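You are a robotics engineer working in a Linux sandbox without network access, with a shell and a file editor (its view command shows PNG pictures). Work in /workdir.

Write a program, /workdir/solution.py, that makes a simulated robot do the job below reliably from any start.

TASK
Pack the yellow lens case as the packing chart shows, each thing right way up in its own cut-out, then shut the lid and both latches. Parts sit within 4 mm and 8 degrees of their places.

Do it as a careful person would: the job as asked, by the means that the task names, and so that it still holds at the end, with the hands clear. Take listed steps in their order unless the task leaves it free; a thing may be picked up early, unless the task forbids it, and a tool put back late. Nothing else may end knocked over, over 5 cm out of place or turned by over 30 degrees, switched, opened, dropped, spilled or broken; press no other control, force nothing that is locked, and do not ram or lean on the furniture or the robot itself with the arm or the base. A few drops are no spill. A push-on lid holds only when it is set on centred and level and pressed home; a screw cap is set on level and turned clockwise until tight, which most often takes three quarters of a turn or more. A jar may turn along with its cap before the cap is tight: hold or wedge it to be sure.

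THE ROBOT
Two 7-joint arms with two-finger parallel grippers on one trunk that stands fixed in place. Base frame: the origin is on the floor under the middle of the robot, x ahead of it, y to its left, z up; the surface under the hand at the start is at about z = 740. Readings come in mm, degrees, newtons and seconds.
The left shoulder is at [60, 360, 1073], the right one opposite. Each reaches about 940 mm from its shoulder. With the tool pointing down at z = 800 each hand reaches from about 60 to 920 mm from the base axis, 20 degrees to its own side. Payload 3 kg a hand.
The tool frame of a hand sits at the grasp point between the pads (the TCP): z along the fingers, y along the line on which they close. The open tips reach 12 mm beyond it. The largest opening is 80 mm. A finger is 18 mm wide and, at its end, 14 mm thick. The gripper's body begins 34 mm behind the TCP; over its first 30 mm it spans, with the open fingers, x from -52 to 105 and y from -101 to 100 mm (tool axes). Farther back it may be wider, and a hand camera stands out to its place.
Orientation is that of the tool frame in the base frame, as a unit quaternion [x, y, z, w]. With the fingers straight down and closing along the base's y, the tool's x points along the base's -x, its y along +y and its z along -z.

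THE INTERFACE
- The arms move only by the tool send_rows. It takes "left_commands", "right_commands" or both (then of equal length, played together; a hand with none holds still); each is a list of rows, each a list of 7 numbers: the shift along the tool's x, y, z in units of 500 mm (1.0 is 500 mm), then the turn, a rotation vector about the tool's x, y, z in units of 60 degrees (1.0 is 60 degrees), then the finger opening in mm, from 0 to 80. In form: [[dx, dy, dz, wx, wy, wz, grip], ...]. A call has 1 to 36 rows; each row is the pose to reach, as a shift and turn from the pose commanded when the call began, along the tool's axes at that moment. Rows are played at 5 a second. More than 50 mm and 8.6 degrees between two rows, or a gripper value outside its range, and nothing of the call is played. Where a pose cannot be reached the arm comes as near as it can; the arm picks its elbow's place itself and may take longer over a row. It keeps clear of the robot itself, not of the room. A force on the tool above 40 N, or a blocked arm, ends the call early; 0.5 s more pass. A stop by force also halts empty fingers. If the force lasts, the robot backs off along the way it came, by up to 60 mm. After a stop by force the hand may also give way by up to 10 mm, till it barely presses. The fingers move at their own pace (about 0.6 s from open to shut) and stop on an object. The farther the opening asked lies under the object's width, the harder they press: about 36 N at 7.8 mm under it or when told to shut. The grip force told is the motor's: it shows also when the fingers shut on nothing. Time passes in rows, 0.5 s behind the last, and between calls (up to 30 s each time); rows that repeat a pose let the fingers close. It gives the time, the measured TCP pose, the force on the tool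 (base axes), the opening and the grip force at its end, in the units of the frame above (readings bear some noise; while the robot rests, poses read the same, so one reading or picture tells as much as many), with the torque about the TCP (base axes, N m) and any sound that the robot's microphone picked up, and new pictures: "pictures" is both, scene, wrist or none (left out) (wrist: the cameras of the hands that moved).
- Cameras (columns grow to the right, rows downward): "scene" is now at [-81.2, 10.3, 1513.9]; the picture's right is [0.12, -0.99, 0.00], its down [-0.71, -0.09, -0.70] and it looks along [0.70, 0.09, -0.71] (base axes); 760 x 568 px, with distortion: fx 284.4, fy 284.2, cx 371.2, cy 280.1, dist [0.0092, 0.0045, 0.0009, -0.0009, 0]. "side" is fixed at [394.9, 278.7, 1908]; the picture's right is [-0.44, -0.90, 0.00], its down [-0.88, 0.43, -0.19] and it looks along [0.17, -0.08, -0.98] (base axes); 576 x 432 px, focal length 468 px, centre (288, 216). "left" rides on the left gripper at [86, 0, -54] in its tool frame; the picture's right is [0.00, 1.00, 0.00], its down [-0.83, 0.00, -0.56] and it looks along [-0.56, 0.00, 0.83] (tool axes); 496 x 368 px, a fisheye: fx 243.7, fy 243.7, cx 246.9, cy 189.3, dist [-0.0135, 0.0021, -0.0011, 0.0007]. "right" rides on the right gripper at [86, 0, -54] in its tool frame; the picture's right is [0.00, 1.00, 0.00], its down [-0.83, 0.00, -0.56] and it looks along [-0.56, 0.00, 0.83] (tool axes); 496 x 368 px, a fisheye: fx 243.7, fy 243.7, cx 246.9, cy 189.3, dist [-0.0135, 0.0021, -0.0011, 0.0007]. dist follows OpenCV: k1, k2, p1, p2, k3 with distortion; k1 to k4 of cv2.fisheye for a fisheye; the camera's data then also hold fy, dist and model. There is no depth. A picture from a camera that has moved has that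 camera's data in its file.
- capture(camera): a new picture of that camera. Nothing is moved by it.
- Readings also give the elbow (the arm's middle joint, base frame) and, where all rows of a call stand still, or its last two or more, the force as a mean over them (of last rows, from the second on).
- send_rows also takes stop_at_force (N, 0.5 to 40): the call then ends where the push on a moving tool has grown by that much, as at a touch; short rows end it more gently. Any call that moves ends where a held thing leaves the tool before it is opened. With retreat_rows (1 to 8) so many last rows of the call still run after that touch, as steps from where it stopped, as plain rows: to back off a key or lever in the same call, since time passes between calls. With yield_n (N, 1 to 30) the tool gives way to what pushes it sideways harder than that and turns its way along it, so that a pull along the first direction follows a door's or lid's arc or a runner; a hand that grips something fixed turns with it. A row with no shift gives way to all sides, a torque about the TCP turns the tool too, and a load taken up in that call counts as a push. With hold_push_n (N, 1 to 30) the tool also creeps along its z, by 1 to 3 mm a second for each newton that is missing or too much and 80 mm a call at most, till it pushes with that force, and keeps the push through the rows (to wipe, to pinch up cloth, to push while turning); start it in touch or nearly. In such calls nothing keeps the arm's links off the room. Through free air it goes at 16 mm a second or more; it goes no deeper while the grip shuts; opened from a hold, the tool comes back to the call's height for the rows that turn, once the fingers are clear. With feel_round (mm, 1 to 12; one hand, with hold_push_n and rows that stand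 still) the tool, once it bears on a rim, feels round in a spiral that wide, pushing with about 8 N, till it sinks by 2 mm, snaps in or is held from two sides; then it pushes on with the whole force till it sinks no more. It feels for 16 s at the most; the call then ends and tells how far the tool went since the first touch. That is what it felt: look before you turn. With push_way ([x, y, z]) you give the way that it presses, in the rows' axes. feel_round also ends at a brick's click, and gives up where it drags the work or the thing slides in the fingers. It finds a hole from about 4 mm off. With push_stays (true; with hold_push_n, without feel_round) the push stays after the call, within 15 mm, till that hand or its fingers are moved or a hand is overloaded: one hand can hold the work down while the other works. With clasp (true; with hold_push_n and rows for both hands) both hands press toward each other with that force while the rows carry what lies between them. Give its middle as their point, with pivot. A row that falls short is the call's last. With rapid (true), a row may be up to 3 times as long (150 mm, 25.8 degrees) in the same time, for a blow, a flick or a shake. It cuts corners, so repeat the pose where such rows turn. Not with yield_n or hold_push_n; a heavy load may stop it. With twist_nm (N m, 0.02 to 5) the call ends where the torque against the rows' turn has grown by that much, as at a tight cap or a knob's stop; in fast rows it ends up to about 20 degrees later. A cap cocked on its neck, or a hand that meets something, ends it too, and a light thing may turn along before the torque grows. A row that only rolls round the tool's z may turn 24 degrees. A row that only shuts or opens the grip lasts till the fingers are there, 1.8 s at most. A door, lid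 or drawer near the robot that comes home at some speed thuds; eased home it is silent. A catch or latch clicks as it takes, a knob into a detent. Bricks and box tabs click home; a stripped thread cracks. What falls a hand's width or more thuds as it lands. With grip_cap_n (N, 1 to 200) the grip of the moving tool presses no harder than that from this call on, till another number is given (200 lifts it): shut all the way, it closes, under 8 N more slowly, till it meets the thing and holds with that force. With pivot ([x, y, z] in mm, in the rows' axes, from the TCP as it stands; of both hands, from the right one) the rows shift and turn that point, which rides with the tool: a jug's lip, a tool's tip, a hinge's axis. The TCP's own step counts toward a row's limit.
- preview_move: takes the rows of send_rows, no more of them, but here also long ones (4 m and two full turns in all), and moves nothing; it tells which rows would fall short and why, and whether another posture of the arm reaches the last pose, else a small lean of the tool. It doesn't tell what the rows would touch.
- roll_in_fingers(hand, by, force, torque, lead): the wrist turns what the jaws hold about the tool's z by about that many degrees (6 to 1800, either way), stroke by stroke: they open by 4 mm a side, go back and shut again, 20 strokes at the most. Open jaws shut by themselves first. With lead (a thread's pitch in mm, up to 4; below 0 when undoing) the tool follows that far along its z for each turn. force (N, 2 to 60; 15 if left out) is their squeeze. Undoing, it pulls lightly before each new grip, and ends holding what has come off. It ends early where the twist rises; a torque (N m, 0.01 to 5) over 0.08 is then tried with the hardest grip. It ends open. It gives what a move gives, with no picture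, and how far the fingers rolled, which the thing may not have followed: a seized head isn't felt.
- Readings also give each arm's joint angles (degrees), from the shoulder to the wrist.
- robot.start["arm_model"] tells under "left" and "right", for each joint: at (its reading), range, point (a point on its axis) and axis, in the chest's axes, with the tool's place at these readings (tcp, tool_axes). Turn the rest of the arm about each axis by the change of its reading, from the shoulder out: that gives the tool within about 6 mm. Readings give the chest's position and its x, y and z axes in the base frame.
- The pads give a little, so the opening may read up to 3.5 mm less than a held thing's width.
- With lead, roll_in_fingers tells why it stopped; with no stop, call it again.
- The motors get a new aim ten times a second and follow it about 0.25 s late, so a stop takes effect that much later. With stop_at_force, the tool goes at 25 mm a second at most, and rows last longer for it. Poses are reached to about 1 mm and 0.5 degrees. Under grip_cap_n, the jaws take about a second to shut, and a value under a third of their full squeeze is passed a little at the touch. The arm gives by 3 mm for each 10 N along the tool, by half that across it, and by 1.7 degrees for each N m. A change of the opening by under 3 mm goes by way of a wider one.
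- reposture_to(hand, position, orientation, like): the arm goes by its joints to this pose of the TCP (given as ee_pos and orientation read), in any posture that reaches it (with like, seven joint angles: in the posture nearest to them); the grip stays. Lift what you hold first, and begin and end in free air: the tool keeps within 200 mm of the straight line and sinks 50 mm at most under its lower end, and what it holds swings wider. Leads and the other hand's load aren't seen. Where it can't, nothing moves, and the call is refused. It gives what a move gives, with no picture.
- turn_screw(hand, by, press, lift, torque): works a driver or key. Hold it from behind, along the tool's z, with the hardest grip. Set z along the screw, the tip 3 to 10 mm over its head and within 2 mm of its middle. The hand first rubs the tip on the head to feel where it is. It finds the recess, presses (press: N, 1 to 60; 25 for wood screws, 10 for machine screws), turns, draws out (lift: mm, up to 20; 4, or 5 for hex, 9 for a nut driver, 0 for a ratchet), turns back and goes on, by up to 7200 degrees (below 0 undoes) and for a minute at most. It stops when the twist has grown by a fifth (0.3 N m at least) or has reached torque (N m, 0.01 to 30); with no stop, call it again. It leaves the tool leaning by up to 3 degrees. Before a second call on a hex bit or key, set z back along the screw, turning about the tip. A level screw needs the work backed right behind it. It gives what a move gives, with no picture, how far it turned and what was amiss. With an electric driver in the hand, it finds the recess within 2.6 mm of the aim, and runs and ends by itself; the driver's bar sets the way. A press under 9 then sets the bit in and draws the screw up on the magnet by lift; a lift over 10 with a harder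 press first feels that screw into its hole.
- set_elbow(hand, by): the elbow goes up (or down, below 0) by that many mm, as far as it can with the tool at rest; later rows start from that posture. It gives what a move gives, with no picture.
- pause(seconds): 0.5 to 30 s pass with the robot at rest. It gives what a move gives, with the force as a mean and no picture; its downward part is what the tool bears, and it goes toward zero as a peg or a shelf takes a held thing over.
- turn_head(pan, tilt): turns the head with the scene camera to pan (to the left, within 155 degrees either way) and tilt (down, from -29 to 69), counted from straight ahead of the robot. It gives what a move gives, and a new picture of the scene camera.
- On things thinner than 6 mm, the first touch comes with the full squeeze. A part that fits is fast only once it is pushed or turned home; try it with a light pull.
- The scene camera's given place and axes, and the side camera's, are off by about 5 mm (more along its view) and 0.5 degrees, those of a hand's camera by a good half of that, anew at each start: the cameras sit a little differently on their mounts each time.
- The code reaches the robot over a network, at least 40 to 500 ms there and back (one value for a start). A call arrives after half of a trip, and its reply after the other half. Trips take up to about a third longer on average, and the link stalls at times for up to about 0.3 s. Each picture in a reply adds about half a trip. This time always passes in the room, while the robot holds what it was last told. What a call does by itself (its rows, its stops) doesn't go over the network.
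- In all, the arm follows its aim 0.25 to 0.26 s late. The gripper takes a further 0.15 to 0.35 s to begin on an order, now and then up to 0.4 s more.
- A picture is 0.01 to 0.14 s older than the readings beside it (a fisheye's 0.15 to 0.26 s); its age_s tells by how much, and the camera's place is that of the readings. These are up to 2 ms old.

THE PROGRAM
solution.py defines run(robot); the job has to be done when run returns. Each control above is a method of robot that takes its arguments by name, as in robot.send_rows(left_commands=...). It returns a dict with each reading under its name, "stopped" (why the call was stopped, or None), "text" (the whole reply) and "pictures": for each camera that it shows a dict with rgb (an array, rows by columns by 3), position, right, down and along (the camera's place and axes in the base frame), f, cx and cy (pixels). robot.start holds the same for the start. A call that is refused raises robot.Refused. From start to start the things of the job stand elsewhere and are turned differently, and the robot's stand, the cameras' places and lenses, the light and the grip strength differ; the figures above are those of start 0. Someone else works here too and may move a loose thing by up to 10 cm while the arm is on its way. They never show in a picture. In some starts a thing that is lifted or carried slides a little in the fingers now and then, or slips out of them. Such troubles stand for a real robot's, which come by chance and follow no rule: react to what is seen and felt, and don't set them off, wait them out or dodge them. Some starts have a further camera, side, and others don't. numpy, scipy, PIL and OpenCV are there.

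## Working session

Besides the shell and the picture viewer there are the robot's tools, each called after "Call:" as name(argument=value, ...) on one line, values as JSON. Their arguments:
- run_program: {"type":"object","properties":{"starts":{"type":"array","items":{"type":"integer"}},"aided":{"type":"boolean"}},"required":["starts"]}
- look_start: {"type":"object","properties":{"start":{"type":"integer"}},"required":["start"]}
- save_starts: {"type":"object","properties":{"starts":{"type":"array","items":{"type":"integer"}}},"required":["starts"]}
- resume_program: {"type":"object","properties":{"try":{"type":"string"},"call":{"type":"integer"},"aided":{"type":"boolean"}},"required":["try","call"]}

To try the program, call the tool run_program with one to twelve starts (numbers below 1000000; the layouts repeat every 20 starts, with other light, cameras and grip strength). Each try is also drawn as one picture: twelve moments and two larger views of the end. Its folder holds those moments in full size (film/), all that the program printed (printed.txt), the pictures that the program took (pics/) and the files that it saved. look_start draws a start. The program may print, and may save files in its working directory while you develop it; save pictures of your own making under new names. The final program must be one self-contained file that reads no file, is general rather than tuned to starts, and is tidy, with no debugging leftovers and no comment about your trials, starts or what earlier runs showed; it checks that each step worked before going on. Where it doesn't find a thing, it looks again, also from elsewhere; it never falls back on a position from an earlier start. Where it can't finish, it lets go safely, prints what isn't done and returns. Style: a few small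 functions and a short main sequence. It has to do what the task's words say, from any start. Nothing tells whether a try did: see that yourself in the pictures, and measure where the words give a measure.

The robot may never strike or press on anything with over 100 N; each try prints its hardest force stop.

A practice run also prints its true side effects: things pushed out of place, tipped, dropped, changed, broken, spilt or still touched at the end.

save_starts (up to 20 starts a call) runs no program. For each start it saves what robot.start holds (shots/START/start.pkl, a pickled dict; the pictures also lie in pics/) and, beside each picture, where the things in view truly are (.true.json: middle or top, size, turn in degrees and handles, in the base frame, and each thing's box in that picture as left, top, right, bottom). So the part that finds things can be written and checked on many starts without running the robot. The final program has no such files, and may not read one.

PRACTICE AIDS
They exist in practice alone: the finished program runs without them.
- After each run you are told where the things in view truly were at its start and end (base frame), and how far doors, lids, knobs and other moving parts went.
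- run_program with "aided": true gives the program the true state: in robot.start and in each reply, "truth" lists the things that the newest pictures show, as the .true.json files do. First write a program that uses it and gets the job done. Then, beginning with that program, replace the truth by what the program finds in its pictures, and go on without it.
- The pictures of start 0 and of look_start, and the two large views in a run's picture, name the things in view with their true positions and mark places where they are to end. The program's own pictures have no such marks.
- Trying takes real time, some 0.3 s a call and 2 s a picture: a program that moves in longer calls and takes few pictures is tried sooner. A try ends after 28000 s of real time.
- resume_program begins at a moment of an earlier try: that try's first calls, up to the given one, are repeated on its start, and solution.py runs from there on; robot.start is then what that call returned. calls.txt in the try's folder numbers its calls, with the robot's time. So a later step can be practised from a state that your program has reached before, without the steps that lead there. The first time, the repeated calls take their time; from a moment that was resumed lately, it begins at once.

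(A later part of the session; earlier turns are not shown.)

Call:
run_program(starts=[180,181,182,183,184,185,186,187,188,189], aided=false)

```text
start 180: the program ran to its end; ended at 687 s after 341 calls; force stops 0; side effects: none; picture: runs/029_start180/film.png
truly, at the start (base frame, mm): wide lens middle [764.0, -128.0, 770.0], turned 77.0 degrees; portrait lens middle [822.0, 296.0, 778.0], turned -19.0 degrees; fisheye lens middle [716.0, 316.0, 765.0], turned 21.0 degrees; air blower middle [718.0, -215.0, 783.0], turned 171.0 degrees; flash unit middle [530.0, -131.0, 777.0], turned -6.0 degrees; orange battery middle [618.0, -97.0, 767.0], turned 17.0 degrees; orange battery middle [539.0, 421.0, 767.0], turned -142.0 degrees; filter wallet middle [838.0, 462.0, 769.0], turned -143.0 degrees; card holder middle [728.0, -325.0, 763.0], turned -157.0 degrees; lens brush middle [726.0, 520.0, 751.0], turned -56.0 degrees; left lens case latch middle [531.0, 183.0, 776.0], turned to 70.0 degrees (shut 0.0, open 70.0); right lens case latch middle [531.0, 13.0, 776.0], turned to 70.0 degrees (shut 0.0, open 70.0); yellow lens case middle [657.0, 98.0, 772.0], turned -90.0 degrees; lens case lid middle [813.0, 98.0, 898.0], turned to 100.0 degrees (shut 0.0, open 100.0)
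truly, at the end (base frame, mm): wide lens middle [707.0, 192.0, 800.0], turned 62.0 degrees; portrait lens middle [708.0, 117.0, 794.0], turned 15.0 degrees; fisheye lens middle [707.0, 51.0, 801.0], turned 28.0 degrees; air blower middle [707.0, -7.0, 793.0], turned 171.0 degrees; flash unit middle [621.0, 191.0, 795.0], turned 90.0 degrees; orange battery middle [642.0, 91.0, 799.0], turned -91.0 degrees; filter wallet middle [647.0, 19.0, 797.0], turned 90.0 degrees; card holder middle [599.0, 12.0, 801.0], turned -90.0 degrees; lens brush middle [592.0, 105.0, 801.0], turned -90.0 degrees; left lens case latch middle [556.0, 184.0, 800.0], turned to 0.0 degrees (shut 0.0, open 70.0)
truly, parts that move: left lens case latch turns from 0 (shut) to 70 (open) degrees: 70 at the start, 0 to 70 on the way, 0 at the end; right lens case latch turns from 0 (shut) to 70 (open) degrees: 70 at the start, 0.2 to 70 on the way, 0.2 at the end; lens case lid turns from 0 (shut) to 100 (open) degrees: 100 at the start, -0 to 100 on the way, -0 at the end
The case is packed, and its lid and both latches are shut.

start 181: the program ran to its end; ended at 596 s after 325 calls; force stops 0; side effects: none; picture: runs/029_start181/film.png
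truly, at the start (base frame, mm): wide lens middle [592.0, -267.0, 770.0], turned -110.0 degrees; portrait lens middle [718.0, 237.0, 778.0], turned 50.0 degrees; fisheye lens middle [501.0, 174.0, 765.0], turned 68.0 degrees; air blower middle [552.0, -370.0, 783.0], turned -106.0 degrees; flash unit middle [724.0, -276.0, 777.0], turned 63.0 degrees; orange battery middle [426.0, -220.0, 767.0], turned -12.0 degrees; orange battery middle [577.0, 197.0, 767.0], turned -2.0 degrees; filter wallet middle [433.0, 238.0, 769.0], turned -173.0 degrees; card holder middle [470.0, -347.0, 763.0], turned 76.0 degrees; lens brush middle [398.0, 88.0, 751.0], turned -38.0 degrees; left lens case latch middle [431.0, 33.0, 776.0], turned to 70.0 degrees (shut 0.0, open 70.0); lens case lid middle [713.0, -52.0, 898.0], turned to 100.0 degrees (shut 0.0, open 100.0); right lens case latch middle [431.0, -137.0, 776.0], turned to 70.0 degrees (shut 0.0, open 70.0); yellow lens case middle [557.0, -52.0, 772.0], turned -90.0 degrees
truly, at the end (base frame, mm): wide lens middle [605.0, 41.0, 800.0], turned -130.0 degrees; portrait lens middle [606.0, -35.0, 794.0], turned 86.0 degrees; fisheye lens middle [606.0, -101.0, 801.0], turned 96.0 degrees; air blower middle [606.0, -159.0, 793.0], turned -97.0 degrees; flash unit middle [520.0, 38.0, 795.0], turned 90.0 degrees; orange battery middle [541.0, -61.0, 799.0], turned -90.0 degrees; orange battery middle [540.0, -19.0, 799.0], turned 91.0 degrees; filter wallet middle [546.0, -134.0, 797.0], turned 91.0 degrees; card holder middle [498.0, -140.0, 801.0], turned 90.0 degrees; lens brush middle [490.0, -48.0, 801.0], turned 90.0 degrees; right lens case latch middle [453.0, -138.0, 800.0], turned to 0.1 degrees (shut 0.0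, open 70.0); left lens case latch middle [453.0, 32.0, 800.0], turned to 0.0 degrees (shut 0.0, open 70.0)
truly, parts that move: left lens case latch turns from 0 (shut) to 70 (open) degrees: 70 at the start, 0 to 70 on the way, 0 at the end; lens case lid turns from 0 (shut) to 100 (open) degrees: 100 at the start, -0 to 100 on the way, -0 at the end; right lens case latch turns from 0 (shut) to 70 (open) degrees: 70 at the start, 0.1 to 70 on the way, 0.1 at the end
The case is packed, and its lid and both latches are shut.

start 182: the program ran to its end; ended at 671 s after 357 calls; force stops 0; side effects: none; picture: runs/029_start182/film.png
truly, at the start (base frame, mm): wide lens middle [748.0, -164.0, 770.0], turned 132.0 degrees; portrait lens middle [558.0, 338.0, 778.0], turned -106.0 degrees; fisheye lens middle [446.0, 218.0, 765.0], turned -3.0 degrees; air blower middle [430.0, -546.0, 783.0], turned 173.0 degrees; flash unit middle [358.0, -191.0, 777.0], turned -12.0 degrees; orange battery middle [519.0, -503.0, 767.0], turned -137.0 degrees; orange battery middle [354.0, 130.0, 767.0], turned -102.0 degrees; filter wallet middle [489.0, 417.0, 769.0], turned 5.0 degrees; card holder middle [453.0, -264.0, 763.0], turned -20.0 degrees; lens brush middle [455.0, 333.0, 751.0], turned 173.0 degrees; lens case lid middle [663.0, -52.0, 898.0], turned to 100.0 degrees (shut 0.0, open 100.0); packing chart middle [814.0, 220.0, 873.0], turned -93.0 degrees; yellow lens case middle [507.0, -52.0, 772.0], turned -90.0 degrees; left lens case latch middle [381.0, 33.0, 776.0], turned to 70.0 degrees (shut 0.0, open 70.0); right lens case latch middle [381.0, -137.0, 776.0], turned to 70.0 degrees (shut 0.0, open 70.0)
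truly, at the end (base frame, mm): wide lens middle [557.0, 42.0, 800.0], turned -39.0 degrees; portrait lens middle [557.0, -35.0, 794.0], turned -84.0 degrees; fisheye lens middle [557.0, -101.0, 801.0], turned -11.0 degrees; air blower middle [557.0, -158.0, 793.0], turned -157.0 degrees; flash unit middle [471.0, 39.0, 795.0], turned 90.0 degrees; orange battery middle [490.0, -61.0, 799.0], turned -90.0 degrees; orange battery middle [492.0, -19.0, 799.0], turned -90.0 degrees; filter wallet middle [497.0, -133.0, 797.0], turned -91.0 degrees; card holder middle [449.0, -139.0, 801.0], turned 90.0 degrees; lens brush middle [442.0, -47.0, 801.0], turned 90.0 degrees; right lens case latch middle [404.0, -137.0, 800.0], turned to 0.0 degrees (shut 0.0, open 70.0); left lens case latch middle [405.0, 33.0, 800.0], turned to 0.0 degrees (shut 0.0, open 70.0)
truly, parts that move: lens case lid turns from 0 (shut) to 100 (open) degrees: 100 at the start, -0 to 100 on the way, -0 at the end; left lens case latch turns from 0 (shut) to 70 (open) degrees: 70 at the start, 0 to 70 on the way, 0 at the end; right lens case latch turns from 0 (shut) to 70 (open) degrees: 70 at the start, 0 to 70 on the way, 0 at the end
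Setback: the fisheye lens is not where it was.
The case is packed, and its lid and both latches are shut.

start 183: the program ran to its end; ended at 657 s after 380 calls; force stops 0; side effects: none; picture: runs/029_start183/film.png
truly, at the start (base frame, mm): wide lens middle [682.0, -27.0, 770.0], turned -138.0 degrees; portrait lens middle [606.0, 591.0, 778.0], turned 76.0 degrees; fisheye lens middle [522.0, 310.0, 765.0], turned -9.0 degrees; air blower middle [725.0, -146.0, 783.0], turned -49.0 degrees; flash unit middle [571.0, -155.0, 777.0], turned 149.0 degrees; orange battery middle [619.0, -305.0, 767.0], turned -52.0 degrees; orange battery middle [456.0, 298.0, 767.0], turned 54.0 degrees; filter wallet middle [663.0, 360.0, 769.0], turned 134.0 degrees; card holder middle [398.0, -198.0, 763.0], turned 102.0 degrees; lens brush middle [353.0, 439.0, 751.0], turned -114.0 degrees; lens case lid middle [663.0, 98.0, 898.0], turned to 100.0 degrees (shut 0.0, open 100.0); yellow lens case middle [507.0, 98.0, 772.0], turned -90.0 degrees; left lens case latch middle [381.0, 183.0, 776.0], turned to 70.0 degrees (shut 0.0, open 70.0); right lens case latch middle [381.0, 13.0, 776.0], turned to 70.0 degrees (shut 0.0, open 70.0); packing chart middle [833.0, 419.0, 873.0], turned -89.0 degrees
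truly, at the end (base frame, mm): wide lens middle [557.0, 190.0, 800.0], turned -84.0 degrees; portrait lens middle [557.0, 113.0, 794.0], turned 28.0 degrees; fisheye lens middle [557.0, 47.0, 801.0], turned 10.0 degrees; air blower middle [557.0, -9.0, 793.0], turned -64.0 degrees; flash unit middle [471.0, 187.0, 795.0], turned -90.0 degrees; orange battery middle [492.0, 129.0, 799.0], turned -90.0 degrees; orange battery middle [492.0, 87.0, 799.0], turned 90.0 degrees; filter wallet middle [498.0, 15.0, 797.0], turned 90.0 degrees; card holder middle [450.0, 10.0, 801.0], turned 90.0 degrees; lens brush middle [442.0, 102.0, 801.0], turned 90.0 degrees; right lens case latch middle [405.0, 12.0, 800.0], turned to 0.0 degrees (shut 0.0, open 70.0); left lens case latch middle [405.0, 182.0, 800.0], turned to 0.0 degrees (shut 0.0, open 70.0)
truly, parts that move: lens case lid turns from 0 (shut) to 100 (open) degrees: 100 at the start, 0 to 100 on the way, -0 at the end; left lens case latch turns from 0 (shut) to 70 (open) degrees: 70 at the start, 0 to 70 on the way, 0 at the end; right lens case latch turns from 0 (shut) to 70 (open) degrees: 70 at the start, 0 to 70 on the way, 0 at the end
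The case is packed, and its lid and both latches are shut.

start 184: the program ran to its end; ended at 703 s after 384 calls; force stops 0; side effects: none; picture: runs/029_start184/film.png
truly, at the start (base frame, mm): wide lens middle [562.0, -255.0, 770.0], turned -73.0 degrees; portrait lens middle [646.0, 423.0, 778.0], turned -75.0 degrees; fisheye lens middle [429.0, 208.0, 765.0], turned 38.0 degrees; air blower middle [792.0, -311.0, 783.0], turned -37.0 degrees; flash unit middle [414.0, -525.0, 777.0], turned 62.0 degrees; orange battery middle [335.0, -287.0, 767.0], turned -180.0 degrees; orange battery middle [604.0, 195.0, 767.0], turned 6.0 degrees; filter wallet middle [654.0, 307.0, 769.0], turned 173.0 degrees; card holder middle [424.0, -287.0, 763.0], turned -16.0 degrees; lens brush middle [515.0, 262.0, 751.0], turned -61.0 degrees; lens case lid middle [663.0, -52.0, 898.0], turned to 100.0 degrees (shut 0.0, open 100.0); right lens case latch middle [381.0, -137.0, 776.0], turned to 70.0 degrees (shut 0.0, open 70.0); yellow lens case middle [507.0, -52.0, 772.0], turned -90.0 degrees; left lens case latch middle [381.0, 33.0, 776.0], turned to 70.0 degrees (shut 0.0, open 70.0); packing chart middle [832.0, 229.0, 873.0], turned -90.0 degrees
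truly, at the end (base frame, mm): wide lens middle [558.0, 41.0, 800.0], turned -100.0 degrees; portrait lens middle [557.0, -35.0, 794.0], turned -66.0 degrees; fisheye lens middle [556.0, -101.0, 801.0], turned 65.0 degrees; air blower middle [556.0, -158.0, 793.0], turned -102.0 degrees; flash unit middle [471.0, 40.0, 795.0], turned 90.0 degrees; orange battery middle [491.0, -18.0, 799.0], turned -90.0 degrees; orange battery middle [491.0, -60.0, 799.0], turned 90.0 degrees; filter wallet middle [496.0, -132.0, 797.0], turned 89.0 degrees; card holder middle [449.0, -138.0, 801.0], turned 89.0 degrees; left lens case latch middle [405.0, 34.0, 800.0], turned to 0.0 degrees (shut 0.0, open 70.0); right lens case latch middle [404.0, -136.0, 800.0], turned to 0.1 degrees (shut 0.0, open 70.0)
truly, parts that move: lens case lid turns from 0 (shut) to 100 (open) degrees: 100 at the start, -0 to 100 on the way, -0 at the end; right lens case latch turns from 0 (shut) to 70 (open) degrees: 70 at the start, 0.1 to 70 on the way, 0.1 at the end; left lens case latch turns from 0 (shut) to 70 (open) degrees: 70 at the start, 0 to 70 on the way, 0 at the end
Setback: the left arm stopped: stopped in row 7 (left hand): the held thing left the tool; the commanded pose is now the measured one.
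The case is packed, and its lid and both latches are shut.

start 185: the program ran to its end; ended at 710 s after 394 calls; force stops 0; side effects: none; picture: runs/029_start185/film.png
truly, at the start (base frame, mm): wide lens middle [788.0, -37.0, 770.0], turned 156.0 degrees; portrait lens middle [688.0, 506.0, 778.0], turned -141.0 degrees; fisheye lens middle [520.0, 372.0, 765.0], turned -40.0 degrees; air blower middle [700.0, -303.0, 783.0], turned 36.0 degrees; flash unit middle [487.0, -191.0, 777.0], turned 30.0 degrees; orange battery middle [406.0, -284.0, 767.0], turned -33.0 degrees; orange battery middle [730.0, 242.0, 767.0], turned 116.0 degrees; filter wallet middle [496.0, 523.0, 769.0], turned 134.0 degrees; card holder middle [639.0, -181.0, 763.0], turned -176.0 degrees; lens brush middle [418.0, 355.0, 751.0], turned 75.0 degrees; lens case lid middle [713.0, 98.0, 898.0], turned to 100.0 degrees (shut 0.0, open 100.0); packing chart middle [868.0, 463.0, 873.0], turned -91.0 degrees; left lens case latch middle [431.0, 183.0, 776.0], turned to 70.0 degrees (shut 0.0, open 70.0); yellow lens case middle [557.0, 98.0, 772.0], turned -90.0 degrees; right lens case latch middle [431.0, 13.0, 776.0], turned to 70.0 degrees (shut 0.0, open 70.0)
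truly, at the end (base frame, mm): wide lens middle [607.0, 192.0, 800.0], turned 29.0 degrees; portrait lens middle [606.0, 116.0, 794.0], turned -127.0 degrees; fisheye lens middle [607.0, 51.0, 801.0], turned -33.0 degrees; air blower middle [606.0, -7.0, 793.0], turned 41.0 degrees; flash unit middle [521.0, 190.0, 795.0], turned 90.0 degrees; orange battery middle [541.0, 90.0, 799.0], turned -90.0 degrees; orange battery middle [541.0, 132.0, 799.0], turned 90.0 degrees; filter wallet middle [548.0, 18.0, 797.0], turned 90.0 degrees; card holder middle [500.0, 12.0, 801.0], turned -90.0 degrees; lens brush middle [491.0, 104.0, 801.0], turned -90.0 degrees; left lens case latch middle [455.0, 183.0, 800.0], turned to 0.0 degrees (shut 0.0, open 70.0); right lens case latch middle [455.0, 13.0, 800.0], turned to 0.0 degrees (shut 0.0, open 70.0)
truly, parts that move: lens case lid turns from 0 (shut) to 100 (open) degrees: 100 at the start, -0 to 100 on the way, -0 at the end; left lens case latch turns from 0 (shut) to 70 (open) degrees: 70 at the start, 0 to 70 on the way, 0 at the end; right lens case latch turns from 0 (shut) to 70 (open) degrees: 70 at the start, 0 to 70 on the way, 0 at the end
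The case is packed, and its lid and both latches are shut.

start 186: the program ran to its end; ended at 657 s after 363 calls; force stops 0; side effects: none; picture: runs/029_start186/film.png
truly, at the start (base frame, mm): wide lens middle [642.0, -220.0, 770.0], turned -17.0 degrees; portrait lens middle [574.0, 366.0, 778.0], turned -156.0 degrees; fisheye lens middle [431.0, 239.0, 765.0], turned 82.0 degrees; air blower middle [619.0, -354.0, 783.0], turned 177.0 degrees; flash unit middle [509.0, -234.0, 777.0], turned 20.0 degrees; orange battery middle [686.0, -435.0, 767.0], turned -97.0 degrees; orange battery middle [738.0, 465.0, 767.0], turned 119.0 degrees; filter wallet middle [617.0, 291.0, 769.0], turned 136.0 degrees; card holder middle [497.0, -315.0, 763.0], turned 53.0 degrees; lens brush middle [531.0, 262.0, 751.0], turned -56.0 degrees; lens case lid middle [713.0, 48.0, 898.0], turned to 100.0 degrees (shut 0.0, open 100.0); packing chart middle [889.0, 311.0, 873.0], turned -91.0 degrees; right lens case latch middle [431.0, -37.0, 776.0], turned to 70.0 degrees (shut 0.0, open 70.0); yellow lens case middle [557.0, 48.0, 772.0], turned -90.0 degrees; left lens case latch middle [431.0, 133.0, 776.0], turned to 70.0 degrees (shut 0.0, open 70.0)
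truly, at the end (base frame, mm): wide lens middle [607.0, 142.0, 800.0], turned -36.0 degrees; portrait lens middle [607.0, 65.0, 794.0], turned -128.0 degrees; fisheye lens middle [606.0, 0.0, 801.0], turned -98.0 degrees; air blower middle [606.0, -58.0, 793.0], turned -174.0 degrees; flash unit middle [520.0, 139.0, 795.0], turned 90.0 degrees; orange battery middle [541.0, 40.0, 799.0], turned -90.0 degrees; orange battery middle [542.0, 81.0, 799.0], turned 90.0 degrees; filter wallet middle [547.0, -32.0, 797.0], turned 90.0 degrees; card holder middle [498.0, -39.0, 801.0], turned 90.0 degrees; lens brush middle [491.0, 53.0, 801.0], turned -90.0 degrees; right lens case latch middle [455.0, -38.0, 800.0], turned to 0.0 degrees (shut 0.0, open 70.0); left lens case latch middle [455.0, 132.0, 800.0], turned to 0.0 degrees (shut 0.0, open 70.0)
truly, parts that move: lens case lid turns from 0 (shut) to 100 (open) degrees: 100 at the start, -0 to 100 on the way, -0 at the end; right lens case latch turns from 0 (shut) to 70 (open) degrees: 70 at the start, 0 to 70 on the way, 0 at the end; left lens case latch turns from 0 (shut) to 70 (open) degrees: 70 at the start, -0 to 70 on the way, 0 at the end
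Setback: the left arm stopped: stopped (left hand): the held thing left the tool; the commanded pose is now the measured one.
The case is packed, and its lid and both latches are shut.

start 187: the program ran to its end; ended at 684 s after 339 calls; force stops 0; side effects: none; picture: runs/029_start187/film.png
truly, at the start (base frame, mm): wide lens middle [826.0, -238.0, 770.0], turned 12.0 degrees; portrait lens middle [724.0, 450.0, 778.0], turned -154.0 degrees; fisheye lens middle [707.0, 318.0, 765.0], turned -105.0 degrees; air blower middle [600.0, -274.0, 783.0], turned 143.0 degrees; flash unit middle [519.0, -205.0, 777.0], turned 17.0 degrees; orange battery middle [669.0, -301.0, 767.0], turned 65.0 degrees; orange battery middle [533.0, 223.0, 767.0], turned 165.0 degrees; filter wallet middle [556.0, 337.0, 769.0], turned -177.0 degrees; card holder middle [521.0, -467.0, 763.0], turned 45.0 degrees; lens brush middle [527.0, 420.0, 751.0], turned -91.0 degrees; left lens case latch middle [531.0, 83.0, 776.0], turned to 70.0 degrees (shut 0.0, open 70.0); right lens case latch middle [531.0, -87.0, 776.0], turned to 70.0 degrees (shut 0.0, open 70.0); yellow lens case middle [657.0, -2.0, 772.0], turned -90.0 degrees; lens case lid middle [813.0, -2.0, 898.0], turned to 100.0 degrees (shut 0.0, open 100.0)
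truly, at the end (base frame, mm): wide lens middle [708.0, 92.0, 800.0], turned -39.0 degrees; portrait lens middle [708.0, 15.0, 794.0], turned -135.0 degrees; fisheye lens middle [707.0, -51.0, 801.0], turned -74.0 degrees; air blower middle [707.0, -108.0, 793.0], turned 162.0 degrees; flash unit middle [621.0, 90.0, 795.0], turned 90.0 degrees; orange battery middle [641.0, -11.0, 799.0], turned 90.0 degrees; orange battery middle [642.0, 32.0, 799.0], turned -90.0 degrees; filter wallet middle [646.0, -83.0, 797.0], turned 90.0 degrees; card holder middle [600.0, -88.0, 801.0], turned 90.0 degrees; lens brush middle [592.0, 4.0, 801.0], turned -90.0 degrees
truly, parts that move: left lens case latch turns from 0 (shut) to 70 (open) degrees: 70 at the start, 0 to 70 on the way, 0 at the end; right lens case latch turns from 0 (shut) to 70 (open) degrees: 70 at the start, 0.1 to 70 on the way, 0.1 at the end; lens case lid turns from 0 (shut) to 100 (open) degrees: 100 at the start, -0 to 100 on the way, -0 at the end
The case is packed, and its lid and both latches are shut.

start 188: the program ran to its end; ended at 725 s after 388 calls; force stops 0; side effects: none; picture: runs/029_start188/film.png
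truly, at the start (base frame, mm): wide lens middle [783.0, -193.0, 770.0], turned -98.0 degrees; portrait lens middle [593.0, 335.0, 778.0], turned 35.0 degrees; fisheye lens middle [625.0, 227.0, 765.0], turned -65.0 degrees; air blower middle [471.0, -369.0, 783.0], turned -17.0 degrees; flash unit middle [527.0, -198.0, 777.0], turned 30.0 degrees; orange battery middle [634.0, -320.0, 767.0], turned -121.0 degrees; orange battery middle [720.0, 454.0, 767.0], turned -102.0 degrees; filter wallet middle [454.0, 166.0, 769.0], turned -134.0 degrees; card holder middle [902.0, -257.0, 763.0], turned 135.0 degrees; lens brush middle [497.0, 327.0, 751.0], turned 46.0 degrees; right lens case latch middle [481.0, -87.0, 776.0], turned to 70.0 degrees (shut 0.0, open 70.0); lens case lid middle [763.0, -2.0, 898.0], turned to 100.0 degrees (shut 0.0, open 100.0); yellow lens case middle [607.0, -2.0, 772.0], turned -90.0 degrees; left lens case latch middle [481.0, 83.0, 776.0], turned to 70.0 degrees (shut 0.0, open 70.0); packing chart middle [900.0, 351.0, 873.0], turned -97.0 degrees
truly, at the end (base frame, mm): wide lens middle [655.0, 91.0, 800.0], turned -149.0 degrees; portrait lens middle [656.0, 15.0, 794.0], turned 58.0 degrees; fisheye lens middle [656.0, -51.0, 801.0], turned -43.0 degrees; air blower middle [658.0, -108.0, 793.0], turned -1.0 degrees; flash unit middle [568.0, 89.0, 795.0], turned 91.0 degrees; orange battery middle [590.0, -11.0, 799.0], turned -89.0 degrees; orange battery middle [589.0, 31.0, 799.0], turned -89.0 degrees; filter wallet middle [598.0, -83.0, 797.0], turned -89.0 degrees; card holder middle [548.0, -90.0, 801.0], turned -89.0 degrees; lens brush middle [540.0, 2.0, 801.0], turned -89.0 degrees; right lens case latch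 middle [505.0, -89.0, 800.0], turned to 0.1 degrees (shut 0.0, open 70.0); left lens case latch middle [503.0, 81.0, 800.0], turned to 0.0 degrees (shut 0.0, open 70.0)
truly, parts that move: right lens case latch turns from 0 (shut) to 70 (open) degrees: 70 at the start, 0.1 to 70 on the way, 0.1 at the end; lens case lid turns from 0 (shut) to 100 (open) degrees: 100 at the start, -0 to 100 on the way, -0 at the end; left lens case latch turns from 0 (shut) to 70 (open) degrees: 70 at the start, 0 to 70 on the way, 0 at the end
Setback: the left arm stopped: stopped in row 7 (left hand): the held thing left the tool; the commanded pose is now the measured one.
The case is packed, and its lid and both latches are shut.

start 189: the program ran to its end; ended at 618 s after 341 calls; force stops 0; side effects: none; picture: runs/029_start189/film.png
truly, at the start (base frame, mm): wide lens middle [700.0, -287.0, 770.0], turned 175.0 degrees; portrait lens middle [727.0, 426.0, 778.0], turned 109.0 degrees; fisheye lens middle [755.0, 252.0, 765.0], turned -126.0 degrees; air blower middle [794.0, -394.0, 783.0], turned 80.0 degrees; flash unit middle [609.0, -346.0, 777.0], turned -168.0 degrees; orange battery middle [599.0, -261.0, 767.0], turned 80.0 degrees; orange battery middle [587.0, 338.0, 767.0], turned 147.0 degrees; filter wallet middle [648.0, 471.0, 769.0], turned 95.0 degrees; card holder middle [538.0, -239.0, 763.0], turned 73.0 degrees; lens brush middle [599.0, 287.0, 751.0], turned 6.0 degrees; lens case lid middle [813.0, 48.0, 898.0], turned to 100.0 degrees (shut 0.0, open 100.0); left lens case latch middle [531.0, 133.0, 776.0], turned to 70.0 degrees (shut 0.0, open 70.0); yellow lens case middle [657.0, 48.0, 772.0], turned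 -90.0 degrees; right lens case latch middle [531.0, -37.0, 776.0], turned to 70.0 degrees (shut 0.0, open 70.0); packing chart middle [968.0, 402.0, 873.0], turned -83.0 degrees
truly, at the end (base frame, mm): wide lens middle [708.0, 142.0, 800.0], turned -170.0 degrees; portrait lens middle [708.0, 66.0, 794.0], turned 122.0 degrees; fisheye lens middle [707.0, 0.0, 801.0], turned -111.0 degrees; air blower middle [707.0, -56.0, 793.0], turned 89.0 degrees; flash unit middle [621.0, 140.0, 795.0], turned -90.0 degrees; orange battery middle [641.0, 42.0, 799.0], turned 90.0 degrees; orange battery middle [641.0, 83.0, 799.0], turned 90.0 degrees; filter wallet middle [647.0, -31.0, 797.0], turned 90.0 degrees; card holder middle [600.0, -37.0, 801.0], turned 90.0 degrees; lens brush middle [591.0, 56.0, 801.0], turned -90.0 degrees
truly, parts that move: lens case lid turns from 0 (shut) to 100 (open) degrees: 100 at the start, -0 to 100 on the way, -0 at the end; left lens case latch turns from 0 (shut) to 70 (open) degrees: 70 at the start, 0 to 70 on the way, 0 at the end; right lens case latch turns from 0 (shut) to 70 (open) degrees: 70 at the start, 0.2 to 70 on the way, 0.2 at the end
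The case is packed, and its lid and both latches are shut.
```

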